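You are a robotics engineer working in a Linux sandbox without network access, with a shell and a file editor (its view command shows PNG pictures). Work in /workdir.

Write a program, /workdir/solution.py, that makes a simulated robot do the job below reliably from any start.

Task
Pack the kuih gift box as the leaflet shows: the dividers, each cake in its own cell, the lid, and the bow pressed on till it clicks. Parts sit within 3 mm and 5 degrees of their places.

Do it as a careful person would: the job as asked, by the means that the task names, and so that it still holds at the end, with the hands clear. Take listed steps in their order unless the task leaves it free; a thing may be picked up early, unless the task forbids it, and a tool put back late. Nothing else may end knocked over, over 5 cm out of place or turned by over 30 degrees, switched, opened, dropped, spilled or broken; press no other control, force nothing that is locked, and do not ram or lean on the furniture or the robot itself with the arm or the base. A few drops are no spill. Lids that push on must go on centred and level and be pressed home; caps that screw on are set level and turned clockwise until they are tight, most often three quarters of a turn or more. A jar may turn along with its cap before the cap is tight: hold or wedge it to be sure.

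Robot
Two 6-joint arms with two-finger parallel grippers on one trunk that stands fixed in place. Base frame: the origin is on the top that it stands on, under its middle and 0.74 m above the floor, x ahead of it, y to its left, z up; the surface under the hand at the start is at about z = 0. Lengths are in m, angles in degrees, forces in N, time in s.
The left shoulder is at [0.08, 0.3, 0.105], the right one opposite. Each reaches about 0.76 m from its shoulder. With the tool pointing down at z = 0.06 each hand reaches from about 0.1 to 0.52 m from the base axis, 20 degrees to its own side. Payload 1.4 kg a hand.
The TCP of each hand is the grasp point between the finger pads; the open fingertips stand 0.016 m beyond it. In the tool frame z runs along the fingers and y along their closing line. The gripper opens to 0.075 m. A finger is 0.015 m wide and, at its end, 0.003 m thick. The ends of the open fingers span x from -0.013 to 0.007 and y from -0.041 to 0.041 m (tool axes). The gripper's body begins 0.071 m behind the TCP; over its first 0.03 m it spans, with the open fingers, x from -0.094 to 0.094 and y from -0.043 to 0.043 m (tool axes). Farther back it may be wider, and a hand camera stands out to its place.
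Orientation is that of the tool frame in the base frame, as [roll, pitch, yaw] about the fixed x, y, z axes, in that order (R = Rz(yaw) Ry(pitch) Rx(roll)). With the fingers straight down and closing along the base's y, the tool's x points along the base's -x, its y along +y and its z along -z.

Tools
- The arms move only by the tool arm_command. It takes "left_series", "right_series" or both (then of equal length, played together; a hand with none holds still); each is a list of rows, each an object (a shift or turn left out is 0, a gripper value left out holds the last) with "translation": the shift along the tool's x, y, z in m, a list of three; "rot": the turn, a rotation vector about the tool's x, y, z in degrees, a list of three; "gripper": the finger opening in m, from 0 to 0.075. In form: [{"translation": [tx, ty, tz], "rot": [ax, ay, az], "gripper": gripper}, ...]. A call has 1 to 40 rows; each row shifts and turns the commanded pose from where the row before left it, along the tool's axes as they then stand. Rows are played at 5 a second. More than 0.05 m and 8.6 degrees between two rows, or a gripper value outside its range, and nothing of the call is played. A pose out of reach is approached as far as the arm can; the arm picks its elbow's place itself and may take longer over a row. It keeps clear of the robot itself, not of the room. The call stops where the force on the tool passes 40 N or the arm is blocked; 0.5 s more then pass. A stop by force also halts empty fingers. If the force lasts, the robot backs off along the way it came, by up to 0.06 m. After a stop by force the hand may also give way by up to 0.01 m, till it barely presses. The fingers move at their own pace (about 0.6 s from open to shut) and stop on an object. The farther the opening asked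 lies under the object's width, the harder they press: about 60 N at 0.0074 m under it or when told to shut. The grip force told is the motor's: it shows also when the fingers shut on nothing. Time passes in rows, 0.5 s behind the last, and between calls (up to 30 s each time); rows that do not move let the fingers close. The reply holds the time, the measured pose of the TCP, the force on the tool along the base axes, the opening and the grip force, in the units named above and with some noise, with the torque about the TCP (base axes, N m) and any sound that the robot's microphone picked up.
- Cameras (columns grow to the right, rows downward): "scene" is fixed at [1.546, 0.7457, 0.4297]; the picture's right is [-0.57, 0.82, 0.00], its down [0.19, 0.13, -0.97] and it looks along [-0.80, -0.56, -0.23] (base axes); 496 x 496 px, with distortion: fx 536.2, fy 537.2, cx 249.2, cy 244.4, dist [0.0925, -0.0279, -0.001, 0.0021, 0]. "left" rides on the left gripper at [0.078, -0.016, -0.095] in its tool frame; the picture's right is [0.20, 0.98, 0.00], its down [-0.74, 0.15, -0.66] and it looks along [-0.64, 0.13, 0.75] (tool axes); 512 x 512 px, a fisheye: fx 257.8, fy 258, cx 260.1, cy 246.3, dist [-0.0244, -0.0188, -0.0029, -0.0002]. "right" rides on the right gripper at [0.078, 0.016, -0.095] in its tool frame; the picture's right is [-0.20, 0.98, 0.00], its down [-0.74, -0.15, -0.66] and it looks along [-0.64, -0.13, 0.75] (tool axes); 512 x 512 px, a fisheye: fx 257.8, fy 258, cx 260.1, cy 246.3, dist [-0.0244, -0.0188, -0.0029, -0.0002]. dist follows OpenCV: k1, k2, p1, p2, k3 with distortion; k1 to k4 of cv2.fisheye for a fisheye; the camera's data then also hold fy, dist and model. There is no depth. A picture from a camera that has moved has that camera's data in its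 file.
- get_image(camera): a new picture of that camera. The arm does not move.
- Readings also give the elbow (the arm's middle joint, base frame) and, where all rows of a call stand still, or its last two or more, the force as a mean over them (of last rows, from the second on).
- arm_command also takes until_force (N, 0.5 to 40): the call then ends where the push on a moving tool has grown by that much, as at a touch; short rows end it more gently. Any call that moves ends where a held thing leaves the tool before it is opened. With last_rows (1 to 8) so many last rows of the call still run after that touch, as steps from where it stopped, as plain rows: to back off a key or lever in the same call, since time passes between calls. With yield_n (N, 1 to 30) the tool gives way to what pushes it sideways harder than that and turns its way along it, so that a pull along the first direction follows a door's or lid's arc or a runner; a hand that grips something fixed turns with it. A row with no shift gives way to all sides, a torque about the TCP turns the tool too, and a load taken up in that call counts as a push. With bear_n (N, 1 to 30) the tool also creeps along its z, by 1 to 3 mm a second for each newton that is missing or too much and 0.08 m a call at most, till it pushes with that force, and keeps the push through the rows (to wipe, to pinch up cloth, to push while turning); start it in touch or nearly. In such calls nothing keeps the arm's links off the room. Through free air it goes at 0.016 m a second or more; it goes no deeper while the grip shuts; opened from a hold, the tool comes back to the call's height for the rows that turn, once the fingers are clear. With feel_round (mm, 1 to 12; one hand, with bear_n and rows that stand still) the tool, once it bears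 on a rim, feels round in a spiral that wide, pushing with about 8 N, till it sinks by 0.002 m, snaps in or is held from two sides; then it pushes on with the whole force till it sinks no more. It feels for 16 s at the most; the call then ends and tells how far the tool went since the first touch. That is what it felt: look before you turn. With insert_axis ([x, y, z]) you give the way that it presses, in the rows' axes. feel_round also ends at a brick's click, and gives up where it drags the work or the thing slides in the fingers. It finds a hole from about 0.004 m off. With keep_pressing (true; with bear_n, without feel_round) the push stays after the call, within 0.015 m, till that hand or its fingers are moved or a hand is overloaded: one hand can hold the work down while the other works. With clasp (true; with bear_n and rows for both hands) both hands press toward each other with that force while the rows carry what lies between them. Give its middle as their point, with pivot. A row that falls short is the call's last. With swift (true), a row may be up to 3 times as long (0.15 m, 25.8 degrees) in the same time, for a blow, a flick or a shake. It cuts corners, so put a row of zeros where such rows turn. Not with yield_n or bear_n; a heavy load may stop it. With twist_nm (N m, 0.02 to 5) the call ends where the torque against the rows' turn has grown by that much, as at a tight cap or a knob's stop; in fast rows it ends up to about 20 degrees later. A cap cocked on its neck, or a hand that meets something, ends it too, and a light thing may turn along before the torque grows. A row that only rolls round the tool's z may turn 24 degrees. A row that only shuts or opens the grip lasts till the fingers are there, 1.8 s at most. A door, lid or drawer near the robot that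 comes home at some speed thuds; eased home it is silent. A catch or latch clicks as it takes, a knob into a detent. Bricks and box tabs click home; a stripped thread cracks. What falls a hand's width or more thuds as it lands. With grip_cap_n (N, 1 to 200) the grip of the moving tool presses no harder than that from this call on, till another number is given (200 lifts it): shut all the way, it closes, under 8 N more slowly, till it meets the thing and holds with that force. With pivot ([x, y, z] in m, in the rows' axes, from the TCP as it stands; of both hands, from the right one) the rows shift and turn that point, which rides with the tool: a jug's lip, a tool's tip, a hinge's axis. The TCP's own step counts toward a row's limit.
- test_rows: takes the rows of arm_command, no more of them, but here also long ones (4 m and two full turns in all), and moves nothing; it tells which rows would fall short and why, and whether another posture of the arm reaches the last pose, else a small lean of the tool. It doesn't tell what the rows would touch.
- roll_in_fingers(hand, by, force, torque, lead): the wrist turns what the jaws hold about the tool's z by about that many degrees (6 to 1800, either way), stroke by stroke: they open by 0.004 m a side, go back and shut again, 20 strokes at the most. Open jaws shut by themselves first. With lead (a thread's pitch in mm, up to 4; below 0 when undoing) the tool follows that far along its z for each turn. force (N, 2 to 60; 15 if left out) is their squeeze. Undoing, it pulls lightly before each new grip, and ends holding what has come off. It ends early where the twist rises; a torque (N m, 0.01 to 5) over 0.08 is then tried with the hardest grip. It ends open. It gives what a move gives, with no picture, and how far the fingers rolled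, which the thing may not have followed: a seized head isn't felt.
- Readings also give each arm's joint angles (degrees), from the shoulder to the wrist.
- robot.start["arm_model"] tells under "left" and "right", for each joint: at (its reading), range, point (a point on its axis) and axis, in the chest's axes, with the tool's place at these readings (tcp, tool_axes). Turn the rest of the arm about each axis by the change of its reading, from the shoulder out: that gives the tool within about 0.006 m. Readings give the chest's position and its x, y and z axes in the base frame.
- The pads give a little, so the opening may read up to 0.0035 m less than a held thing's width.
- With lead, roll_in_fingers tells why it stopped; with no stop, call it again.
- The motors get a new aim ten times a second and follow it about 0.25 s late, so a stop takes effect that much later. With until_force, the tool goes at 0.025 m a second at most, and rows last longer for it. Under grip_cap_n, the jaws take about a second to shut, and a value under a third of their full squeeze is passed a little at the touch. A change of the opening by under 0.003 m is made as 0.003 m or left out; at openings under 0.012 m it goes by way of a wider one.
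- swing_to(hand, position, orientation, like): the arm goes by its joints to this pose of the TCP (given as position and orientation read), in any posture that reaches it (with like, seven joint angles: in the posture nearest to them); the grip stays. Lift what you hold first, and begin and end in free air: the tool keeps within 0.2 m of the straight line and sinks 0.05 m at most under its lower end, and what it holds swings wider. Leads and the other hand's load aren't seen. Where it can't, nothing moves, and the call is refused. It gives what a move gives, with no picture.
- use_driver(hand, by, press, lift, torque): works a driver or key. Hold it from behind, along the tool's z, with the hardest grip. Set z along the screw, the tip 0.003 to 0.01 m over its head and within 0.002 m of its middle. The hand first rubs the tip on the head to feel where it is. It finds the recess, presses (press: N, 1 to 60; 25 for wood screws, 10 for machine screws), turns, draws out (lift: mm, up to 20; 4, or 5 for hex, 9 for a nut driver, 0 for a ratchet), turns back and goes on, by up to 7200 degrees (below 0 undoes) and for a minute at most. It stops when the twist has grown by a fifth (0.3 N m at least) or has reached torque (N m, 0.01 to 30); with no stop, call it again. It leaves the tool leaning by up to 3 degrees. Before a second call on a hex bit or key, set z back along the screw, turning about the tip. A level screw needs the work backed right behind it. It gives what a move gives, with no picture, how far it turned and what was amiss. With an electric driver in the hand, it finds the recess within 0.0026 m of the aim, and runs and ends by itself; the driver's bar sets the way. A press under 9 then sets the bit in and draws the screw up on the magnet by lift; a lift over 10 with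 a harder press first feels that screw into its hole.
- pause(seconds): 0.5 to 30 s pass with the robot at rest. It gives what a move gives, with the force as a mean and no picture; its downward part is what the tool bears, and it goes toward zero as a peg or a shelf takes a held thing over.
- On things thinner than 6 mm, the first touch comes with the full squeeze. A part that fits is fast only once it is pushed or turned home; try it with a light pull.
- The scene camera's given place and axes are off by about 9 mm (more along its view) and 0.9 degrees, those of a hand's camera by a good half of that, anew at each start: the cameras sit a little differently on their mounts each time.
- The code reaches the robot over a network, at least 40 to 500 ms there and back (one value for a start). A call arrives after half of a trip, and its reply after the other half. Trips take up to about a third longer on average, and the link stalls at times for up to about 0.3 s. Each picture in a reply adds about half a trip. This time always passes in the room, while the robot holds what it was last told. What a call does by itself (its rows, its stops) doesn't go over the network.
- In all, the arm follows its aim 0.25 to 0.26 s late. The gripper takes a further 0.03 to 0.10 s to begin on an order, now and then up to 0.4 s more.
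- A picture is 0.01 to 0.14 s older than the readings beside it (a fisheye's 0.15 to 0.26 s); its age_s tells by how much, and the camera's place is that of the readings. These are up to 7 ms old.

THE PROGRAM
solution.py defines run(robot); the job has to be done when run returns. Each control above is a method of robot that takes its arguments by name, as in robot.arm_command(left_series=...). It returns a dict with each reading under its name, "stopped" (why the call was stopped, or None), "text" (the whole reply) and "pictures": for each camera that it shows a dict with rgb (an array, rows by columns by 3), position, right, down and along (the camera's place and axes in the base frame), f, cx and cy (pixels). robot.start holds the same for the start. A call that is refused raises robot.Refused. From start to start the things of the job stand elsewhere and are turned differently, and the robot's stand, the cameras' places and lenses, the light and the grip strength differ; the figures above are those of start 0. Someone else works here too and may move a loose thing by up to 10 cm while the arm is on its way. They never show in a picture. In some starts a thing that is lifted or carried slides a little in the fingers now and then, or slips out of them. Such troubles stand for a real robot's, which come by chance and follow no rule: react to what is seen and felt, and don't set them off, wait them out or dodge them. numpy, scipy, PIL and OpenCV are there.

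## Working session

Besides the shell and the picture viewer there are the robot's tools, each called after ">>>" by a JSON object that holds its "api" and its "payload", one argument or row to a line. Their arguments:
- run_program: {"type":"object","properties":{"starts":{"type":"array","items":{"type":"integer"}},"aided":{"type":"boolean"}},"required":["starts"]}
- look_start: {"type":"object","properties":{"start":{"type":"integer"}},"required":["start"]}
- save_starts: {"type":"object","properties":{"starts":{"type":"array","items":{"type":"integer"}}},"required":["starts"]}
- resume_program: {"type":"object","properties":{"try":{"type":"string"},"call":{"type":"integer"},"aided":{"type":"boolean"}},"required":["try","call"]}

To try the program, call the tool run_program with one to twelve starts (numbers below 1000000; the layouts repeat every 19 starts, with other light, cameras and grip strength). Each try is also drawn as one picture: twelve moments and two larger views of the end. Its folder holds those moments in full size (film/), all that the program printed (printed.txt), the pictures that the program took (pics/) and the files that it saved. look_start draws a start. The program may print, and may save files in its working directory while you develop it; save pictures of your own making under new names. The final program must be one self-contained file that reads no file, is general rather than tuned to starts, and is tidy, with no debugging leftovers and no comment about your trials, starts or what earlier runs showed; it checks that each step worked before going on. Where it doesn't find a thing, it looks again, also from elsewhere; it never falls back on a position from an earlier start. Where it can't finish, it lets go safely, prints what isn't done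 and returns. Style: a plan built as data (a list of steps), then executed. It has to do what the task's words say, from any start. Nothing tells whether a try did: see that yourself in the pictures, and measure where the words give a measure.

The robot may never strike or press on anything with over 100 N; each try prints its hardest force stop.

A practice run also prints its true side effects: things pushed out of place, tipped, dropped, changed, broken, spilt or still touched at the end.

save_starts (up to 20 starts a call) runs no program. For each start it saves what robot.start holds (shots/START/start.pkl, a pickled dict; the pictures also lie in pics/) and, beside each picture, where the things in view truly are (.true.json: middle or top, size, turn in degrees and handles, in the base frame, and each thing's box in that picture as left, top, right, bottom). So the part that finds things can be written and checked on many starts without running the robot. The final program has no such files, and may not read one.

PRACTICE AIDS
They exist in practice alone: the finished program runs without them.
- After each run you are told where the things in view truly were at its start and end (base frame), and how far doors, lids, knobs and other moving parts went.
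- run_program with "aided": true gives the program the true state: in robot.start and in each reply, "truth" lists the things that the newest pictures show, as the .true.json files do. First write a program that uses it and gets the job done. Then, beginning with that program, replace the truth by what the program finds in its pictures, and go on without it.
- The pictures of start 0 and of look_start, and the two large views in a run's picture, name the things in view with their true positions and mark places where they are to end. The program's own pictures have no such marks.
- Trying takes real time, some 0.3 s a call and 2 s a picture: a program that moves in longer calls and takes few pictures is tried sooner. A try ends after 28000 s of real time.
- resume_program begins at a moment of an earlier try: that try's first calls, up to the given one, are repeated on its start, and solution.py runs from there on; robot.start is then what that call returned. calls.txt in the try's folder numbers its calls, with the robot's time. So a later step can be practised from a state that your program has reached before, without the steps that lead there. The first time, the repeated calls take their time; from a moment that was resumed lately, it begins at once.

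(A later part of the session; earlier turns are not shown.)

>>> {"api": "run_program", "payload": {
  "starts": [100,101,102,103,104,105]
}}

```text
start 100: the program ran to its end; ended at 1072 s after 542 calls; force stops 0; side effects: none; picture: runs/073_start100/film.png
truly, at the start (base frame, m): gift box middle [0.453, 0.124, 0.019], turned 80.0 degrees; yellow divider middle [0.716, 0.062, 0.017], turned 167.0 degrees; yellow divider middle [0.708, 0.031, 0.017], turned 167.0 degrees; white divider middle [0.701, 0.0, 0.017], turned 167.0 degrees; white divider middle [0.693, -0.032, 0.017], turned 167.0 degrees; yellow tapioca cake middle [0.177, 0.004, 0.018], turned 174.0 degrees; pink layer cake middle [0.245, 0.068, 0.018], turned -179.0 degrees; blue rice cake middle [0.111, 0.005, 0.018], turned 177.0 degrees; green rice cake middle [0.243, 0.002, 0.018], turned -176.0 degrees; red bean cake middle [0.113, 0.071, 0.017], turned 180.0 degrees; green rice cake middle [0.241, -0.064, 0.018], turned 176.0 degrees; blue rice cake middle [0.109, -0.061, 0.018], turned -177.0 degrees; pink layer cake middle [0.179, 0.07, 0.018], turned 179.0 degrees; yellow tapioca cake middle [0.175, -0.062, 0.018], turned 175.0 degrees; clear lid middle [0.705, -0.203, 0.016], turned 168.0 degrees; ribbon bow middle [0.242, -0.168, 0.018], turned 123.0 degrees
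truly, at the end (base frame, m): gift box middle [0.397, 0.108, 0.019], turned 97.0 degrees; yellow divider middle [0.394, 0.139, 0.017], turned -173.0 degrees; yellow divider middle [0.401, 0.078, 0.017], turned -173.0 degrees; white divider middle [0.367, 0.105, 0.017], turned -83.0 degrees; white divider middle [0.428, 0.112, 0.017], turned -83.0 degrees; yellow tapioca cake middle [0.342, 0.039, 0.02], turned -83.0 degrees; pink layer cake middle [0.403, 0.048, 0.02], turned 7.0 degrees; blue rice cake middle [0.329, 0.161, 0.02], turned 97.0 degrees; green rice cake middle [0.336, 0.1, 0.02], turned -83.0 degrees; red bean cake middle [0.397, 0.107, 0.019], turned 42.0 degrees; green rice cake middle [0.457, 0.115, 0.02], turned -83.0 degrees; blue rice cake middle [0.464, 0.054, 0.02], turned -174.0 degrees; pink layer cake middle [0.389, 0.169, 0.02], turned -173.0 degrees; yellow tapioca cake middle [0.45, 0.177, 0.02], turned -83.0 degrees; clear lid middle [0.398, 0.108, 0.042], turned -173.0 degrees; ribbon bow middle [0.398, 0.108, 0.061], turned 170.0 degrees
Setback: the bow is caught on its way down
The box is packed.

start 101: the program ran to its end; ended at 768 s after 426 calls; force stops 0; side effects: none; picture: runs/073_start101/film.png
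truly, at the start (base frame, m): gift box middle [0.563, -0.124, 0.019], turned -177.0 degrees; yellow divider middle [0.692, 0.124, 0.017], turned 172.0 degrees; yellow divider middle [0.688, 0.093, 0.017], turned 172.0 degrees; white divider middle [0.683, 0.061, 0.017], turned 172.0 degrees; white divider middle [0.678, 0.029, 0.017], turned 172.0 degrees; yellow tapioca cake middle [0.261, 0.004, 0.018], turned 160.0 degrees; pink layer cake middle [0.341, 0.051, 0.018], turned 167.0 degrees; blue rice cake middle [0.197, 0.021, 0.018], turned 163.0 degrees; green rice cake middle [0.324, -0.013, 0.018], turned 170.0 degrees; red bean cake middle [0.214, 0.085, 0.017], turned 166.0 degrees; green rice cake middle [0.307, -0.077, 0.018], turned 162.0 degrees; blue rice cake middle [0.18, -0.043, 0.018], turned 169.0 degrees; pink layer cake middle [0.278, 0.068, 0.018], turned 165.0 degrees; yellow tapioca cake middle [0.244, -0.06, 0.018], turned 161.0 degrees; clear lid middle [0.818, -0.207, 0.016], turned -146.0 degrees; ribbon bow middle [0.4, -0.191, 0.018], turned -79.0 degrees
truly, at the end (base frame, m): gift box middle [0.339, 0.219, 0.019], turned 167.0 degrees; yellow divider middle [0.31, 0.226, 0.017], turned -103.0 degrees; yellow divider middle [0.369, 0.213, 0.017], turned -103.0 degrees; white divider middle [0.333, 0.19, 0.017], turned 167.0 degrees; white divider middle [0.347, 0.249, 0.017], turned 167.0 degrees; yellow tapioca cake middle [0.384, 0.148, 0.02], turned 167.0 degrees; pink layer cake middle [0.279, 0.233, 0.02], turned 167.0 degrees; blue rice cake middle [0.413, 0.265, 0.02], turned -103.0 degrees; green rice cake middle [0.325, 0.162, 0.02], turned 77.0 degrees; red bean cake middle [0.34, 0.22, 0.019], turned 170.0 degrees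; green rice cake middle [0.352, 0.279, 0.02], turned -103.0 degrees; blue rice cake middle [0.266, 0.174, 0.02], turned -103.0 degrees; pink layer cake middle [0.399, 0.206, 0.02], turned 167.0 degrees; yellow tapioca cake middle [0.292, 0.292, 0.02], turned -103.0 degrees; clear lid middle [0.341, 0.22, 0.042], turned -103.0 degrees; ribbon bow middle [0.341, 0.22, 0.061], turned -44.0 degrees
The box is packed.

start 102: the program ran to its end; ended at 700 s after 423 calls; force stops 0; side effects: none; picture: runs/073_start102/film.png
truly, at the start (base frame, m): gift box middle [0.341, 0.253, 0.019], turned -55.0 degrees; yellow divider middle [0.498, 0.481, 0.017], turned -157.0 degrees; yellow divider middle [0.51, 0.451, 0.017], turned -157.0 degrees; white divider middle [0.523, 0.422, 0.017], turned -157.0 degrees; white divider middle [0.535, 0.392, 0.017], turned -157.0 degrees; yellow tapioca cake middle [0.248, -0.094, 0.018], turned -162.0 degrees; pink layer cake middle [0.283, -0.008, 0.018], turned -155.0 degrees; blue rice cake middle [0.188, -0.12, 0.018], turned -159.0 degrees; green rice cake middle [0.309, -0.068, 0.018], turned -152.0 degrees; red bean cake middle [0.162, -0.06, 0.017], turned -156.0 degrees; green rice cake middle [0.335, -0.129, 0.018], turned -160.0 degrees; blue rice cake middle [0.214, -0.181, 0.018], turned -153.0 degrees; pink layer cake middle [0.222, -0.034, 0.018], turned -157.0 degrees; yellow tapioca cake middle [0.274, -0.155, 0.018], turned -161.0 degrees; clear lid middle [0.756, 0.37, 0.016], turned 139.0 degrees; ribbon bow middle [0.538, 0.072, 0.018], turned -31.0 degrees
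truly, at the end (base frame, m): gift box middle [0.342, 0.253, 0.019], turned -55.0 degrees; yellow divider middle [0.36, 0.228, 0.017], turned -145.0 degrees; yellow divider middle [0.325, 0.278, 0.017], turned -145.0 degrees; white divider middle [0.318, 0.235, 0.017], turned 125.0 degrees; white divider middle [0.368, 0.27, 0.017], turned 125.0 degrees; yellow tapioca cake middle [0.327, 0.168, 0.02], turned -145.0 degrees; pink layer cake middle [0.378, 0.203, 0.02], turned -145.0 degrees; blue rice cake middle [0.426, 0.238, 0.02], turned -55.0 degrees; green rice cake middle [0.292, 0.217, 0.02], turned -55.0 degrees; red bean cake middle [0.343, 0.253, 0.019], turned -87.0 degrees; green rice cake middle [0.392, 0.288, 0.02], turned -55.0 degrees; blue rice cake middle [0.258, 0.268, 0.02], turned -55.0 degrees; pink layer cake middle [0.307, 0.303, 0.02], turned -145.0 degrees; yellow tapioca cake middle [0.357, 0.338, 0.02], turned -55.0 degrees; clear lid middle [0.344, 0.253, 0.042], turned 125.0 degrees; ribbon bow middle [0.344, 0.253, 0.061], turned -15.0 degrees
Setback: the grip on the lid is amiss
The box is packed.

start 103: the program ran to its end; ended at 564 s after 373 calls; force stops 0; side effects: none; picture: runs/073_start103/film.png
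truly, at the start (base frame, m): gift box middle [0.319, 0.327, 0.019], turned -128.0 degrees; yellow divider middle [0.487, 0.551, 0.017], turned -147.0 degrees; yellow divider middle [0.504, 0.525, 0.017], turned -147.0 degrees; white divider middle [0.522, 0.498, 0.017], turned -147.0 degrees; white divider middle [0.539, 0.471, 0.017], turned -147.0 degrees; yellow tapioca cake middle [0.238, 0.041, 0.018], turned -146.0 degrees; pink layer cake middle [0.249, 0.134, 0.018], turned -139.0 degrees; blue rice cake middle [0.187, 0.0, 0.018], turned -143.0 degrees; green rice cake middle [0.29, 0.083, 0.018], turned -136.0 degrees; red bean cake middle [0.146, 0.052, 0.017], turned -140.0 degrees; green rice cake middle [0.331, 0.031, 0.018], turned -144.0 degrees; blue rice cake middle [0.228, -0.051, 0.018], turned -137.0 degrees; pink layer cake middle [0.197, 0.093, 0.018], turned -141.0 degrees; yellow tapioca cake middle [0.28, -0.01, 0.018], turned -145.0 degrees; clear lid middle [0.577, 0.257, 0.016], turned -51.0 degrees; ribbon bow middle [0.404, 0.173, 0.018], turned -172.0 degrees
truly, at the end (base frame, m): gift box middle [0.32, 0.328, 0.019], turned -128.0 degrees; yellow divider middle [0.344, 0.309, 0.017], turned -128.0 degrees; yellow divider middle [0.296, 0.346, 0.017], turned -128.0 degrees; white divider middle [0.302, 0.304, 0.017], turned 142.0 degrees; white divider middle [0.339, 0.351, 0.017], turned 142.0 degrees; yellow tapioca cake middle [0.33, 0.243, 0.02], turned -128.0 degrees; pink layer cake middle [0.367, 0.29, 0.02], turned -128.0 degrees; blue rice cake middle [0.405, 0.338, 0.02], turned -128.0 degrees; green rice cake middle [0.282, 0.28, 0.02], turned -38.0 degrees; red bean cake middle [0.321, 0.328, 0.019], turned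 -69.0 degrees; green rice cake middle [0.357, 0.375, 0.02], turned -38.0 degrees; blue rice cake middle [0.233, 0.317, 0.02], turned -128.0 degrees; pink layer cake middle [0.271, 0.365, 0.02], turned -128.0 degrees; yellow tapioca cake middle [0.308, 0.413, 0.02], turned -38.0 degrees; clear lid middle [0.319, 0.328, 0.042], turned -38.0 degrees; ribbon bow middle [0.319, 0.328, 0.061], turned -143.0 degrees
Setback: the yellow divider does not sit right
The box is packed.

start 104: the program ran to its end; ended at 669 s after 449 calls; force stops 0; side effects: none; picture: runs/073_start104/film.png
truly, at the start (base frame, m): gift box middle [0.559, 0.216, 0.019], turned 70.0 degrees; yellow divider middle [0.794, 0.191, 0.017], turned -176.0 degrees; yellow divider middle [0.796, 0.16, 0.017], turned -176.0 degrees; white divider middle [0.798, 0.128, 0.017], turned -176.0 degrees; white divider middle [0.8, 0.096, 0.017], turned -176.0 degrees; yellow tapioca cake middle [0.256, 0.047, 0.018], turned 158.0 degrees; pink layer cake middle [0.338, 0.09, 0.018], turned 165.0 degrees; blue rice cake middle [0.193, 0.066, 0.018], turned 161.0 degrees; green rice cake middle [0.319, 0.027, 0.018], turned 168.0 degrees; red bean cake middle [0.212, 0.129, 0.017], turned 164.0 degrees; green rice cake middle [0.3, -0.036, 0.018], turned 160.0 degrees; blue rice cake middle [0.173, 0.003, 0.018], turned 167.0 degrees; pink layer cake middle [0.275, 0.11, 0.018], turned 163.0 degrees; yellow tapioca cake middle [0.236, -0.016, 0.018], turned 159.0 degrees; clear lid middle [0.558, -0.036, 0.016], turned -88.0 degrees; ribbon bow middle [0.369, -0.192, 0.018], turned 148.0 degrees
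truly, at the end (base frame, m): gift box middle [0.394, 0.284, 0.019], turned 40.0 degrees; yellow divider middle [0.414, 0.26, 0.017], turned -140.0 degrees; yellow divider middle [0.375, 0.307, 0.017], turned -140.0 degrees; white divider middle [0.371, 0.264, 0.017], turned 130.0 degrees; white divider middle [0.418, 0.303, 0.017], turned 130.0 degrees; yellow tapioca cake middle [0.386, 0.198, 0.02], turned 130.0 degrees; pink layer cake middle [0.354, 0.33, 0.02], turned 130.0 degrees; blue rice cake middle [0.48, 0.277, 0.02], turned -140.0 degrees; green rice cake middle [0.346, 0.246, 0.02], turned -140.0 degrees; red bean cake middle [0.394, 0.284, 0.019], turned -152.0 degrees; green rice cake middle [0.44, 0.323, 0.02], turned -140.0 degrees; blue rice cake middle [0.308, 0.291, 0.02], turned -50.0 degrees; pink layer cake middle [0.433, 0.238, 0.02], turned 130.0 degrees; yellow tapioca cake middle [0.401, 0.37, 0.02], turned -140.0 degrees; clear lid middle [0.396, 0.284, 0.042], turned -50.0 degrees; ribbon bow middle [0.396, 0.284, 0.061], turned -153.0 degrees
The box is packed.

start 105: the program ran to its end; ended at 187 s after 67 calls; force stops 0; side effects: none; picture: runs/073_start105/film.png
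truly, at the start (base frame, m): gift box middle [0.492, 0.149, 0.019], turned -22.0 degrees; yellow divider middle [0.764, 0.138, 0.017], turned -175.0 degrees; yellow divider middle [0.767, 0.106, 0.017], turned -175.0 degrees; white divider middle [0.77, 0.075, 0.017], turned -175.0 degrees; white divider middle [0.772, 0.043, 0.017], turned -175.0 degrees; yellow tapioca cake middle [0.206, 0.092, 0.018], turned 180.0 degrees; pink layer cake middle [0.267, 0.163, 0.018], turned -173.0 degrees; blue rice cake middle [0.14, 0.087, 0.018], turned -177.0 degrees; green rice cake middle [0.272, 0.097, 0.018], turned -170.0 degrees; red bean cake middle [0.135, 0.153, 0.017], turned -174.0 degrees; green rice cake middle [0.277, 0.032, 0.018], turned -178.0 degrees; blue rice cake middle [0.146, 0.021, 0.018], turned -171.0 degrees; pink layer cake middle [0.201, 0.158, 0.018], turned -175.0 degrees; yellow tapioca cake middle [0.212, 0.026, 0.018], turned -179.0 degrees; clear lid middle [0.747, -0.099, 0.016], turned 89.0 degrees; ribbon bow middle [0.224, -0.241, 0.018], turned -65.0 degrees
truly, at the end (base frame, m): gift box middle [0.44, 0.296, 0.019], turned -38.0 degrees; yellow divider middle [0.764, 0.138, 0.017], turned -175.0 degrees; yellow divider middle [0.767, 0.106, 0.017], turned -175.0 degrees; white divider middle [0.77, 0.075, 0.017], turned -175.0 degrees; white divider middle [0.772, 0.043, 0.017], turned -175.0 degrees; yellow tapioca cake middle [0.206, 0.092, 0.018], turned 180.0 degrees; pink layer cake middle [0.267, 0.163, 0.018], turned -173.0 degrees; blue rice cake middle [0.14, 0.087, 0.018], turned -177.0 degrees; green rice cake middle [0.272, 0.097, 0.018], turned -170.0 degrees; red bean cake middle [0.135, 0.153, 0.017], turned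 -174.0 degrees; green rice cake middle [0.277, 0.032, 0.018], turned -178.0 degrees; blue rice cake middle [0.146, 0.021, 0.018], turned -171.0 degrees; pink layer cake middle [0.201, 0.158, 0.018], turned -175.0 degrees; yellow tapioca cake middle [0.212, 0.026, 0.018], turned -179.0 degrees; clear lid middle [0.747, -0.099, 0.016], turned 89.0 degrees; ribbon bow middle [0.224, -0.241, 0.018], turned -65.0 degrees
Setback: the box is not where it was
Setback: the box is not seen
Setback: the box is not seen
Setback: the box is not where it was
Setback: the box is not where it was
Setback: the yellow divider is not seen
Setback: the yellow divider is not seen
Gave up: too many setbacks. Not done: draw far dividers within reach; stand the box for the dividers; put in the yellow divider of picture 2; put in the yellow divider of picture 2; put in the white divider of picture 3; put in the white divider of picture 3; draw a far lid within reach; stand the box for the cakes; put in the yellow cake of picture 4; put in the pink cake of picture 4; put in the blue cake of picture 4; put in the red cake of picture 5; put in the green cake of picture 5; put in the green cake of picture 5; put in the blue cake of picture 6; put in the pink cake of picture 6; put in the yellow cake of picture 6; check the yellow cake of picture 4 again; check the pink cake of picture 4 again; check the blue cake of picture 4 again; check the red cake of picture 5 again; check the green cake of picture 5 again; check the green cake of picture 5 again; check the blue cake of picture 6 again; check the pink cake of picture 6 again; check the yellow cake of picture 6 again; press the lid on; press the bow on till it clicks
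```

```bash
cd /workdir; ls runs/073_start105 runs/073_start105/pics | head -100 | tr '\n' ' '; cat runs/073_start105/calls.txt | cut -c1-150 | head -70; cat dev/rl.py
```

```text
runs/073_start105: calls.txt film film.png pics printed.txt solution.py  runs/073_start105/pics: 000_left.json 000_left.png 000_right.json 000_right.png 000_scene.json 000_scene.png 005_left.json 005_left.png 007_left.json 007_left.png 010_left.json 010_left.png 012_left.json 012_left.png 015_left.json 015_left.png 019_right.json 019_right.png 021_right.json 021_right.png 024_right.json 024_right.png 026_right.json 026_right.png 032_left.json 032_left.png 035_left.json 035_left.png 037_left.json 037_left.png 040_left.json 040_left.png 042_left.json 042_left.png 045_left.json 045_left.png 047_left.json 047_left.png 052_left.json 052_left.png 055_left.json 055_left.png 057_left.json 057_left.png 064_left.json 064_left.png 067_left.json 067_left.png 069_left.json 069_left.png 072_left.json 072_left.png 074_left.json 074_left.png 081_left.json 081_left.png 083_left.json 083_left.png 1 2.4 s arm_command
2 4.9 s arm_command
3 6.1 s arm_command
4 6.3 s get_image
5 9.8 s arm_command
6 9.9 s get_image
7 13.9 s arm_command
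8 14.1 s get_image
9 18.9 s arm_command
10 19.1 s get_image
11 23.0 s arm_command
12 23.1 s get_image
13 26.3 s arm_command
14 27.8 s arm_command
15 27.9 s get_image
16 31.1 s arm_command
17 31.2 s get_image
18 34.5 s arm_command
19 34.6 s get_image
20 38.7 s arm_command
21 38.8 s get_image
22 41.7 s arm_command
23 52.7 s arm_command
24 56.4 s arm_command
25 56.6 s get_image
26 68.4 s arm_command
27 68.6 s get_image
28 71.9 s arm_command
29 72.1 s get_image
30 84.2 s arm_command
31 84.3 s get_image
32 87.2 s arm_command
33 87.3 s get_image
34 99.5 s arm_command
35 99.6 s get_image
36 102.6 s arm_command
37 102.7 s get_image
38 105.7 s arm_command
39 116.4 s arm_command
40 116.6 s get_image
41 129.7 s arm_command
42 129.9 s get_image
43 132.6 s arm_command
44 132.7 s get_image
45 134.7 s arm_command
46 136.5 s arm_command
47 140.8 s arm_command
48 142.0 s arm_command
49 144.3 s arm_command
50 144.4 s get_image
51 148.4 s arm_command
52 148.5 s get_image
53 151.4 s arm_command
54 151.5 s get_image
55 164.4 s arm_command
56 164.5 s get_image
57 167.2 s arm_command
58 167.4 s get_image
59 169.4 s arm_command
60 171.8 s arm_command
61 173.4 s arm_command
62 174.6 s arm_command
63 176.9 s arm_command
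64 177.0 s get_image
65 180.9 s arm_command
66 181.1 s get_image
67 186.8 s arm_command
"""rl.py RUN k look0 look1: replays a try from checkpoint k with the current code, as far as the calls agree."""
from harness import *
import os,re
run,k,a,b=sys.argv[1],sys.argv[2],int(sys.argv[3]),int(sys.argv[4])
R=Replay(f'/workdir/runs/{run}/rec.pkl');W=load(f'/workdir/runs/{run}/ck_{k}.pkl',R)
m=re.search(r"resume='(.*?)'",open(f'/workdir/runs/{run}/solution.py').read())
first=int(re.search(r'CK \w+ (\d+)',open(f'/workdir/runs/{run}/log.txt').read()).group(1)) if m else 0
R.n=CFG['base']-first;CFG.update(base=first,out='/tmp/rp');os.makedirs('/tmp/rp',exist_ok=True)
old=World.look
def look(W,arm,*w):
    r=old(W,arm,*w)
    if W.looks>=b:raise Replay.End()
    return r
World.look=look
try:steps(W,range(int(k),len(PLAN)))
except (Replay.End,Setback) as e:print('end',e)
for l in LOG:
    if not l.startswith(' ') and not(l.startswith('look') and int(l.split()[1])<a):print(l[:200])
```

View /workdir/runs/073_start105/film.png

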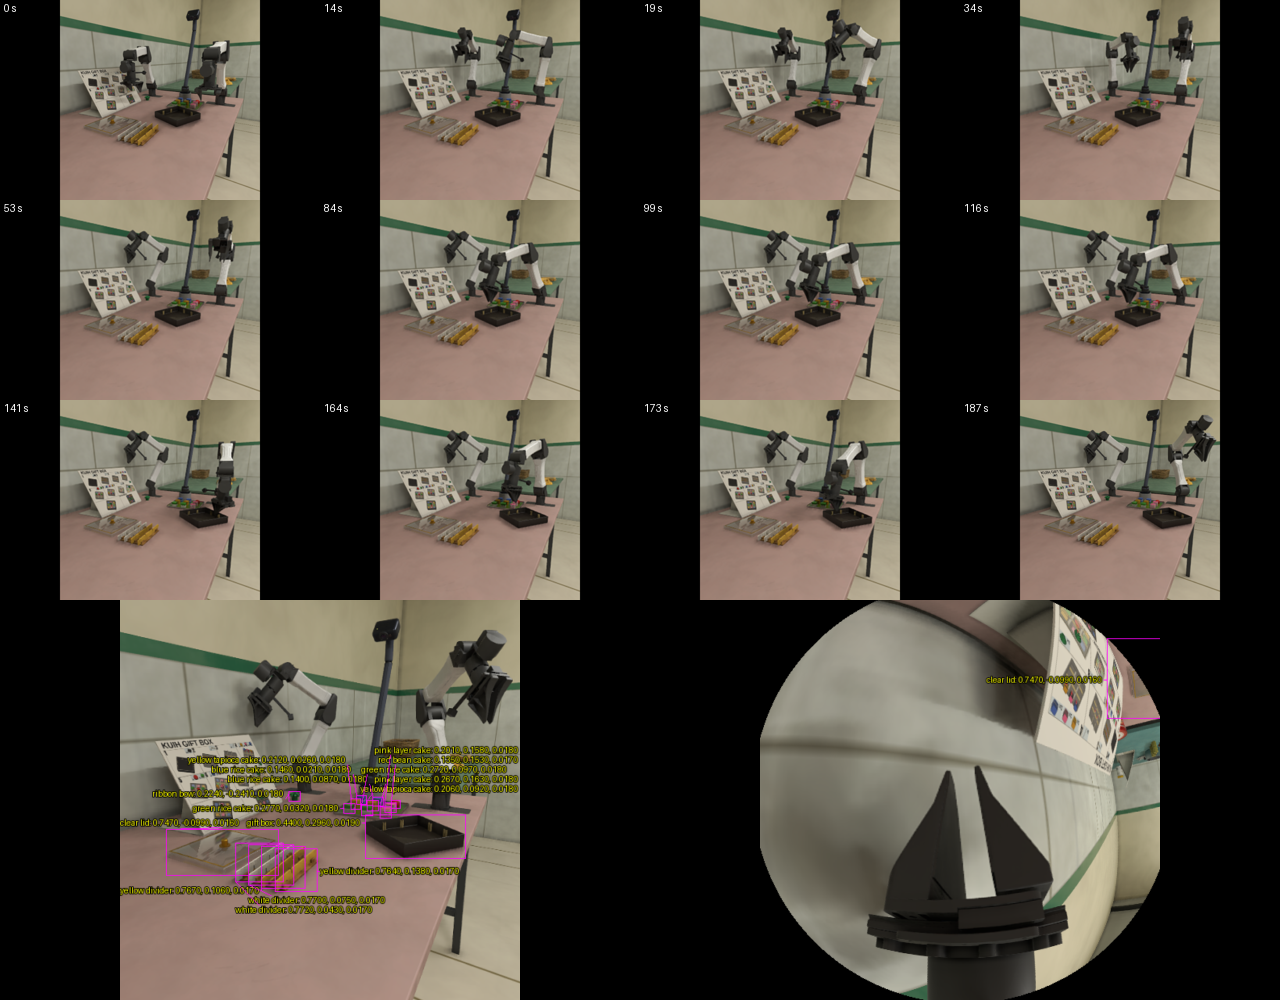

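```bash
cd /workdir/dev; python3 mont.py ../runs/073_start105/pics/{005,007,010,012,015,032,035,037,064,067,081,083}_left.png -c 4 -s 0.8; cat src/g_world.py
```

```text
# ---------------------------------------------------------------- the table

STOCK = ['box', 'tray', 'rack', 'leaflet', 'lid', 'bow', 'red cake'] + 2 * [
    'yellow divider', 'white divider', 'pink cake', 'yellow cake', 'blue cake', 'green cake']
CELL = 6 * MM
GRID = np.stack(np.meshgrid(np.arange(-.05, 1.05, CELL), np.arange(-.75, .75, CELL), indexing='ij'), -1)
ROUGH = spread(15, 15, .5, .1, .1, 12)          # how well a thing's pose is known when it is first spotted
ASKEW = spread(3, 3, 3, 3, 3, 3)
IN_SLOTS = spread(.4, 1.5, 3, 1, 2, 1)
IN_RACK = spread(2, .5, .3, .5, .1, .3)
SNUG = spread(.3, .3, .3, .1, .1, .3)


class World:
    """Both arms, and everything on the table as far as it is known."""

    def __init__(self, robot):
        self.robot, self.belief = robot, Belief()
        self.arms = [Arm(robot, self.belief, side) for side in ('left', 'right')]
        self.things = [Thing(self.belief, kind) for kind in STOCK]
        self.box, self.tray, self.rack, self.leaflet, self.lid, self.bow = self.things[:6]
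        self.probe = Node(self.belief, None, np.eye(4), ROUGH)
        self.bare = np.zeros(GRID.shape[:2], bool)
        self.looks = 0

    def found(self, *but):
        return [thing for thing in self.things if thing.found and thing not in but]

    def contents(self, *holders):
        return [thing for thing in self.found() if thing.parent in holders]

    def other(self, arm):
        return self.arms[arm is self.arms[0]]

    def look(self, arm, *wanted):
        """Takes a picture with this hand, follows the things that are known and seeks those that are not.

        Tells whether the wanted things were all seen in it.
        """
        arm.take(self.robot.get_image(camera=arm.side)['pictures'][arm.side], arm.held is None)
        self.looks += 1
        self.mask_robot(arm)
        if arm.held:
            arm.held.squeeze(arm.opening)
        eye = arm.camera.pose[:3, 3]
        things = [thing for thing in self.things if not self.covered(thing)]
        for thing in sorted(things, key=lambda t: (t is not self.box, -t.shape.radius / norm(t.pose[:3, 3] - eye))):
            if thing.found:
                self.track(arm, thing, thing in wanted)
        for holder in (self.box, self.rack):
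            if sum(part.seen == self.looks for part in self.contents(holder)) > 2:
                holder.missed, holder.seen, holder.merit = False, self.looks, 1.
        for thing in things:
            if not thing.found:
                self.seek(arm, thing, .64)
            elif (thing.missed or thing in wanted and thing.merit < .8) and thing.parent is None:
                self.seek(arm, thing, max(.8 if thing.seen == self.looks else .72, thing.merit + .06))
        self.chart(arm)
        return all(thing.seen == self.looks for thing in wanted)

    def mask_robot(self, arm):
        view, seen_from, other = arm.view, inv(arm.camera.pose), self.other(arm)
        view.cover(TRUNK, seen_from)
        for *centre, radius in carry(seen_from, other.balls(other.q)):
            size = np.arcsin(min((radius + .012) / norm(centre), 1)) * view.focus[0] * 1.15
            cv2.circle(view.clear, view.project(np.array(centre)).round().astype(int).tolist(), int(size), 0, -1)

    def judge(self, arm, node, shape, others, slack):
        """Matches a shape near a node's pose, and rates the match by its edges and its tints."""
        match = arm.match(node, shape, others, slack)
        pose = inv(arm.camera.pose) @ node.pose @ twist(match.offset)
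        match.area, match.agrees = arm.view.agreement(shape, pose, arm.scene(others))
        edges = max(match.share, match.crisp - .1)
        match.merit = min((edges + min(match.agrees, .9)) / 2, edges + .17) * (match.length > 60)
        return match

    def blur(self, thing):
        return BLUR * dict(tray=8, leaflet=8, rack=4).get(thing.kind, 1)

    def covered(self, thing):
        return self.lid.parent is self.box and self.box in (thing, thing.parent) and thing not in (self.lid, self.bow)

    def holder(self, thing):
        return next((arm for arm in self.arms if arm.held is thing), None)

    def slack(self, thing):
        """How far a thing may have moved unnoticed, by where it is."""
        if self.holder(thing):
            return thing.play()
        return dict(divider=IN_SLOTS, bow=ASKEW).get(thing.family, NUDGE) if thing.parent is self.box else NUDGE

    def track(self, arm, thing, wanted):
        """Refines a thing's pose if the picture shows it, and marks it as missed if it should but does not."""
        slack = self.slack(thing)
        match = self.judge(arm, thing, thing.shape, self.found(thing), slack / 3)
        believed = best = thing.local
        for sunk in (0, .009, .018) if self.holder(thing) else (0,):
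            if wanted and match.merit < (.65 if sunk else .8):
                thing.local = believed @ shift(z=-sunk)
                wide = self.judge(arm, thing, thing.shape, self.found(thing), 2.5 * slack)
                if wide.merit > max(match.merit + .1, .72) and wide.length > .6 * match.length:
                    match, best = wide, thing.local
                    self.belief.loosen(thing, 2.5 * slack)
        thing.local = best
        thing.merit = match.merit
        if match.merit > .62 or match.share > .45 + 30 / (match.length + 1):
            arm.accept(thing, match, self.blur(thing), slack)
            thing.missed, thing.seen = False, self.looks
        elif match.area > 400 and match.length > 90 and match.merit < .45 or match.area > 150 and match.agrees < .25:
            thing.missed = thing is not self.leaflet and (wanted or arm.held is not self.lid)

    def unexplained(self, arm, thing, others):
        """The pixels that show neither the robot nor a known thing that could be taken for this one."""
        view, clear = arm.view, arm.view.clear
        view.clear = clear.copy()
        holders = [self.box, self.lid] + [self.tray] * (thing.family == 'cake')
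        for known in others:
            if not known.missed and known not in holders:
                view.cover(known.shape, inv(arm.camera.pose) @ known.pose, 2)
        free, view.clear = view.clear, clear
        return free

    def places(self, step):
        places = GRID[::step, ::step].reshape(-1, 2)
        if self.leaflet.found:
            places = places[(places - self.leaflet.pose[:2, 3]) @ self.leaflet.pose[:2, 0] > -.25]
        return places

    def seek(self, arm, thing, least):
        """Looks for a thing anywhere in the picture, and takes the best match with more than the least merit."""
        kind = thing.kind
        if 'divider' in kind and not self.rack.found or 'cake' in kind and not self.tray.found:
            return
        others = [other for other in self.found(thing) if other.parent is not thing]
        shape, look, best = SHAPES[kind], LOOKS[kind], None
        if thing is self.rack:
            load = [(part.kind, part.local) for part in self.contents(thing)] if thing.found else SLOTS
            shape, look = rack_shape(load), LOOKS['full rack'] if len(load) > 2 else look
        places = self.places(3 if thing is self.leaflet else 2 if thing in (self.box, self.tray) else 1)
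        for pose, score in arm.view.spot(look, arm.camera.pose, self.unexplained(arm, thing, others), places, 4):
            if norm(pose[:3, 3] - arm.camera.pose[:3, 3]) > .8 or thing is self.leaflet and score < .68:
                continue
            for turn in [0] if look[0] or kind in ('bow', 'red cake') else [0, 30, 60]:
                guess = pose @ flat(0, 0, turn * DEG, self.level(kind, pose))
                self.probe.put(None, guess, ROUGH)
                match = self.judge(arm, self.probe, shape, others, SNUG)
                fit = guess @ twist(match.offset)
                if match.merit > least and not self.crowded(thing, fit, others):
                    least, best = match.merit, (guess, match)
            if least > .88:
                break
        if best:
            known, yaw = thing.found, yaw_of(thing.pose)
            thing.put(None, best[0], ROUGH)
            arm.accept(thing, best[1], self.blur(thing))
            if known:
                thing.relabel(np.round((yaw - yaw_of(thing.pose)) / thing.period) * thing.period)
            thing.found, thing.missed, thing.seen, thing.merit = True, False, self.looks, least
            if thing is self.rack and not known:
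                self.fill_rack()

    def crowded(self, thing, pose, others):
        """Whether a thing could not stand at a pose, for its twin is there or the tray's rim."""
        if thing.family == 'cake' and 90 * MM < abs((inv(self.tray.pose) @ pose)[:2, 3]).max() < 124 * MM:
            return True
        return any(twin.kind == thing.kind and norm((twin.pose - pose)[:3, 3]) < .015 for twin in others)

    def fill_rack(self):
        for kind, slot in SLOTS:
            divider = next(thing for thing in self.things if thing.kind == kind and not thing.found)
            divider.put(self.rack, self.rack.pose @ slot, IN_RACK)
            divider.found = True

    def level(self, kind, pose):
        """The height of what a thing of this kind stands on at this place."""
        levels = [(self.lid, LID_SEAT + LID_TOP)] * (kind == 'bow' and self.covered(self.box))
        for holder, height in levels + [(self.tray, 4 * MM), (self.box, FLOOR)]:
            over = (abs((inv(holder.pose) @ pose)[:2, 3]) < holder.shape.high[0]).all()
            if over and holder.found and holder.kind != kind:
                return height
        return 0.

    def chart(self, arm):
        """Notes the spots of the table that this picture shows to be bare."""
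        if any(thing.seen == self.looks for thing in self.things):
            points = apply(inv(arm.camera.pose), np.insert(GRID, 2, 0, -1))
            bare = cv2.erode(arm.view.tints['table'] * arm.view.clear, np.ones((5, 5)))
            self.bare |= (arm.view.sample(bare, arm.view.project(points)) > .8) & (norm(points) < .7)

    @staticmethod
    def cells(points):
        """Where points lie on the grid, as pixels."""
        return ((points[..., :2] - GRID[0, 0]) / CELL)[..., ::-1]

    def floor_plan(self, *but, balls=()):
        """For each spot of the grid, how far it is from the table's edge, the things on it and these balls."""
        def fill(image, points):
            return cv2.fillConvexPoly(image, cv2.convexHull(self.cells(points).round().astype(np.int32)), 1)

        standing = [apply(thing.pose, thing.bulk.corners[0]) for thing in self.found() if thing.parent is None]
        spanned, taken = np.zeros((2, *self.bare.shape), np.uint8)
        self.bare |= cv2.dilate(fill(spanned, np.concatenate(standing)), np.ones((9, 9))) > 0
        for thing in self.found(*but):
            for corners in thing.bulk.corners * (thing.parent not in but):
                fill(taken, apply(thing.pose, corners))
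        for ball in balls:
            if ball[2] - ball[3] < RIM + 8 * MM:
                cv2.circle(taken, self.cells(ball).round().astype(int).tolist(), round(ball[3] / CELL), 1, -1)
        table = cv2.morphologyEx(self.bare.astype(np.uint8), cv2.MORPH_CLOSE, np.ones((15, 15)))
        taken[TRUNK.gap(np.eye(4), np.insert(GRID, [2, 2], .02, -1)[..., None, :]) < 0] = 1
        return cv2.distanceTransform(table * (1 - taken), cv2.DIST_L2, 5) * CELL
```

View /workdir/dev/v.png

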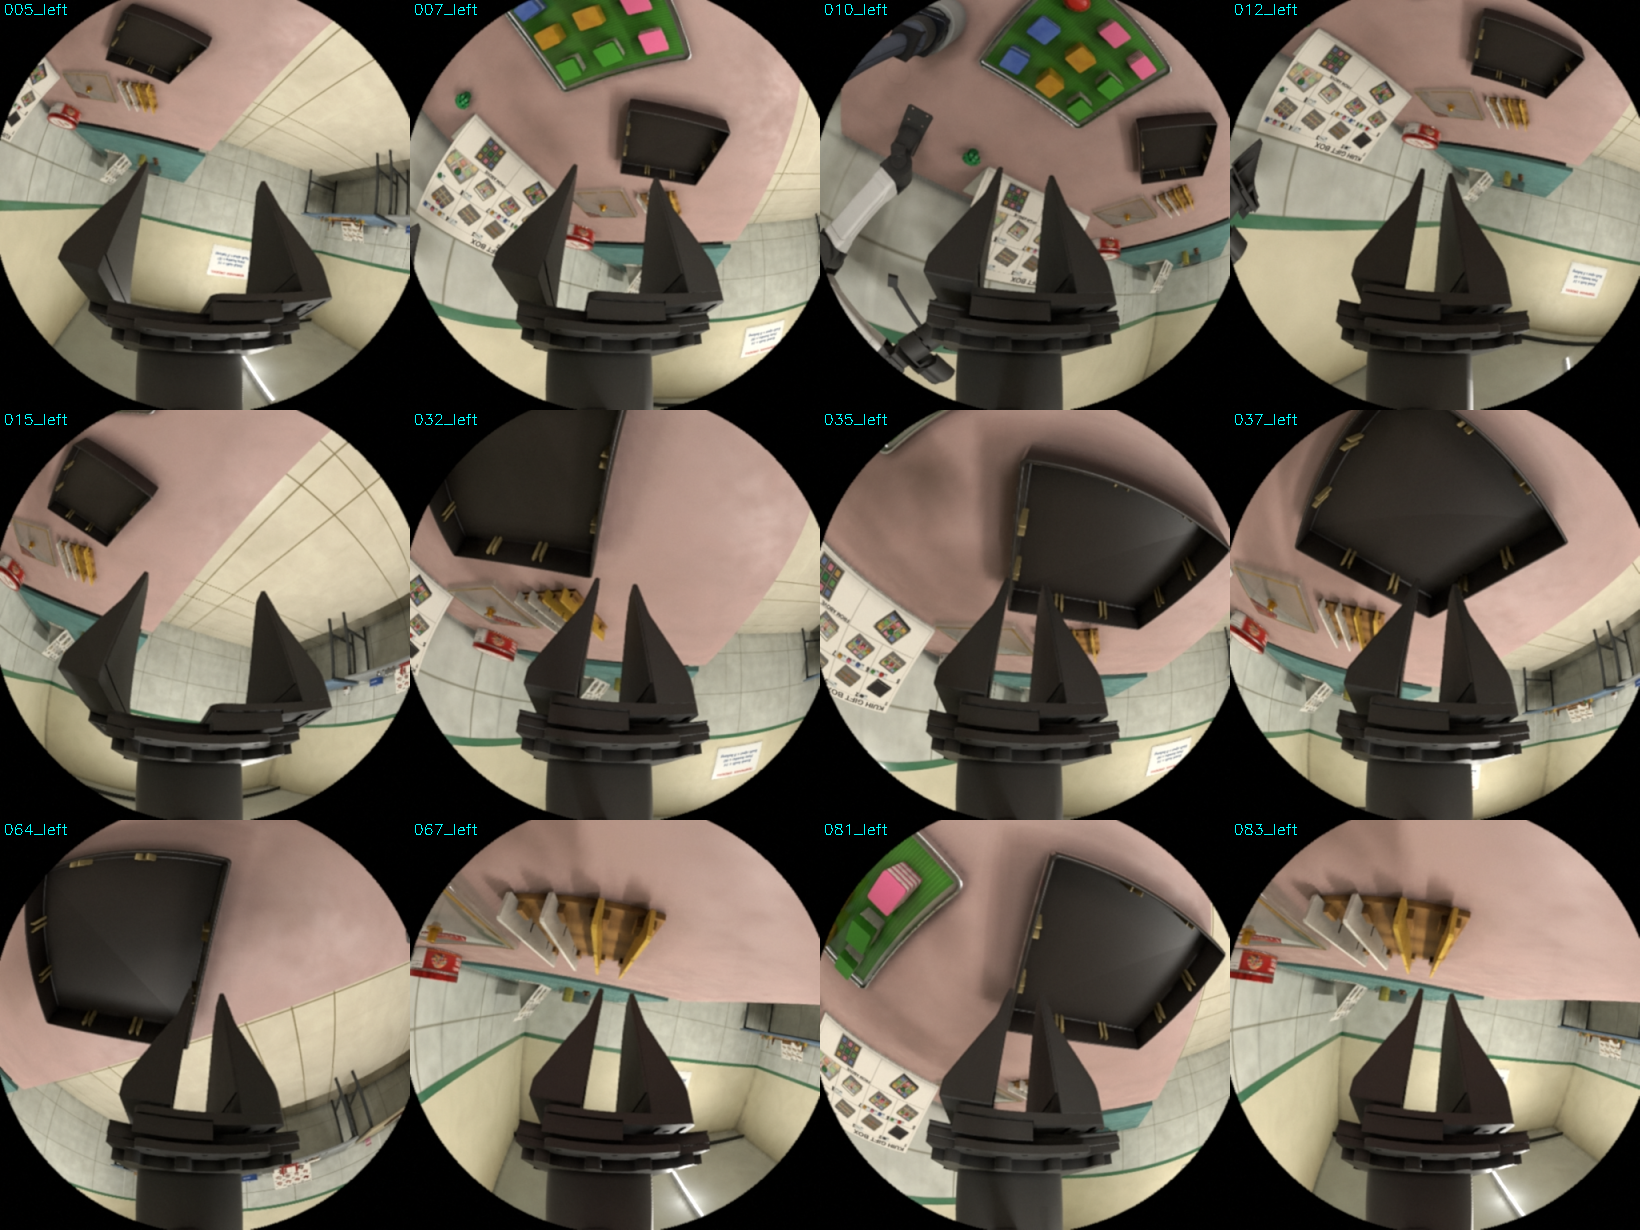

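```bash
cd /workdir/dev; cp ../solution.py final_073.py; rm -rf src_073; cp -r src src_073; cat xf.py; cat build.py; python3 build.py xf.py; cat lg.sh f.sh; ls
```

```text
import sys;sys.path.insert(0,'/workdir/dev')
from harness import *
def job(W):
    try:steps(W,range(len(PLAN)));print('ALL DONE')
    except Setback as e:print('GAVE UP',e);ck(W,'fail')
    W.let_go()
def run(robot):main(robot,job)
import glob,sys
def source(upto='z'):
    return '\n\n'.join(open(f).read().rstrip('\n')+'\n' for f in sorted(glob.glob('/workdir/dev/src/*.py')) if f.split('/')[-1][0]<=upto)
def load(upto='z',name='sol'):
    open(f'/workdir/dev/{name}.py','w').write(source(upto))
if __name__=='__main__':
    load()
    if len(sys.argv)>1:open('/workdir/solution.py','w').write(source() if sys.argv[1]=='final' else open(sys.argv[1]).read())
#!/bin/bash
# lg.sh RUN from-pattern n : compact log
sed 's/ miss.*//; s/stopped in row \([0-9]*\) ([a-z ]*): the held thing left the tool.*/LEFT@\1/; s/; the commanded pose.*//; s/lag \[[^]]*\] //; s/  */ /g; s/\[ /[/g' ../runs/$1/log.txt | grep -A${3:-30} -m1 -- "$2" | cut -c1-${W:-150}
#!/bin/bash
sed -n "$2,$3p" ../runs/$1/log.txt | sed 's/stopped in row \([0-9]*\) ([a-z ]*): the held thing left the tool.*/LEFT@\1/; s/; the commanded pose.*//; s/lag \[[^]]*\] //; s/  */ /g; s/\[ /[/g; s/inhand.*//' | cut -c1-${W:-140}
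__pycache__
ag.py
all.txt
arm0.py
arm1.py
arm2.py
b.sh
ba.py
base.py
bench.py
bf.py
bg.py
box1.pkl
box1.py
box2.pkl
box2.py
build.py
bv.py
bx.py
col1.py
dall.sh
data.py
dbg.py
det1.py
dry.py
eb.py
eb2.py
ed.py
el.py
er.py
ev1.py
f.sh
final_073.py
fing1.py
fing2.py
fing3.py
fing4.py
fr1.py
fr2.py
geo.py
geo2.py
grips.py
harness.py
hdbg.py
jl.py
jl2.py
k2.py
kin.py
lay.png
lay3.py
lay4.py
layouts.py
layouts2.py
leaf1.py
lg.sh
m0.png
m12.png
m18.png
m6.png
models.py
mont.py
o21.pkl
o26.pkl
off.py
plot.py
px.pkl
rec.py
rect.py
res.sh
rk.py
rk2.py
rk3.py
rl.py
rows.py
rp.py
score.py
sdbg.py
sim.py
snap.py
sol.py
sol_071.py
src
src_072
src_073
stiff.py
sur1.py
t.py
tint1.py
top.py
tr.py
v.png
v1.png
vis.py
why.py
world.pkl
x1.py
x2.py
x3.py
x4.py
xf.py
xg.py
xg_cake.py
xh.py
xh2.py
xr.py
xs.py
z.png
```

>>> {"api": "run_program", "payload": {
  "starts": [105],
  "aided": true
}}

```text
start 105: the program ran to its end; ended at 839 s after 494 calls; force stops 0; side effects: none; picture: runs/074_start105/film.png
truly, at the start (base frame, m): gift box middle [0.492, 0.149, 0.019], turned -22.0 degrees; yellow divider middle [0.764, 0.138, 0.017], turned -175.0 degrees; yellow divider middle [0.767, 0.106, 0.017], turned -175.0 degrees; white divider middle [0.77, 0.075, 0.017], turned -175.0 degrees; white divider middle [0.772, 0.043, 0.017], turned -175.0 degrees; yellow tapioca cake middle [0.206, 0.092, 0.018], turned 180.0 degrees; pink layer cake middle [0.267, 0.163, 0.018], turned -173.0 degrees; blue rice cake middle [0.14, 0.087, 0.018], turned -177.0 degrees; green rice cake middle [0.272, 0.097, 0.018], turned -170.0 degrees; red bean cake middle [0.135, 0.153, 0.017], turned -174.0 degrees; green rice cake middle [0.277, 0.032, 0.018], turned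 -178.0 degrees; blue rice cake middle [0.146, 0.021, 0.018], turned -171.0 degrees; pink layer cake middle [0.201, 0.158, 0.018], turned -175.0 degrees; yellow tapioca cake middle [0.212, 0.026, 0.018], turned -179.0 degrees; clear lid middle [0.747, -0.099, 0.016], turned 89.0 degrees; ribbon bow middle [0.224, -0.241, 0.018], turned -65.0 degrees
truly, at the end (base frame, m): gift box middle [0.435, 0.121, 0.019], turned -81.0 degrees; yellow divider middle [0.44, 0.091, 0.017], turned -171.0 degrees; yellow divider middle [0.43, 0.151, 0.017], turned -171.0 degrees; white divider middle [0.405, 0.116, 0.017], turned 99.0 degrees; white divider middle [0.465, 0.126, 0.017], turned 100.0 degrees; yellow tapioca cake middle [0.484, 0.193, 0.02], turned -81.0 degrees; pink layer cake middle [0.445, 0.061, 0.02], turned 99.0 degrees; blue rice cake middle [0.506, 0.071, 0.02], turned -81.0 degrees; green rice cake middle [0.373, 0.112, 0.02], turned -81.0 degrees; red bean cake middle [0.436, 0.121, 0.019], turned -179.0 degrees; green rice cake middle [0.494, 0.132, 0.02], turned -81.0 degrees; blue rice cake middle [0.364, 0.172, 0.02], turned -81.0 degrees; pink layer cake middle [0.424, 0.181, 0.02], turned -171.0 degrees; yellow tapioca cake middle [0.385, 0.053, 0.02], turned -171.0 degrees; clear lid middle [0.436, 0.122, 0.042], turned 99.0 degrees; ribbon bow middle [0.436, 0.122, 0.061], turned 3.0 degrees
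Setback: the bow is caught on its way down
ALL DONE
SCORE 15 parts, worst yc 2.8 mm, wd 1 deg | 0.3 0.3 0.3 0.3 2.8 1.9 0.5 1.5 1.4 1.2 1.8 1.9 1.0 1.4 1.4
real 948s cpu 110s looks 136 calls 493
```

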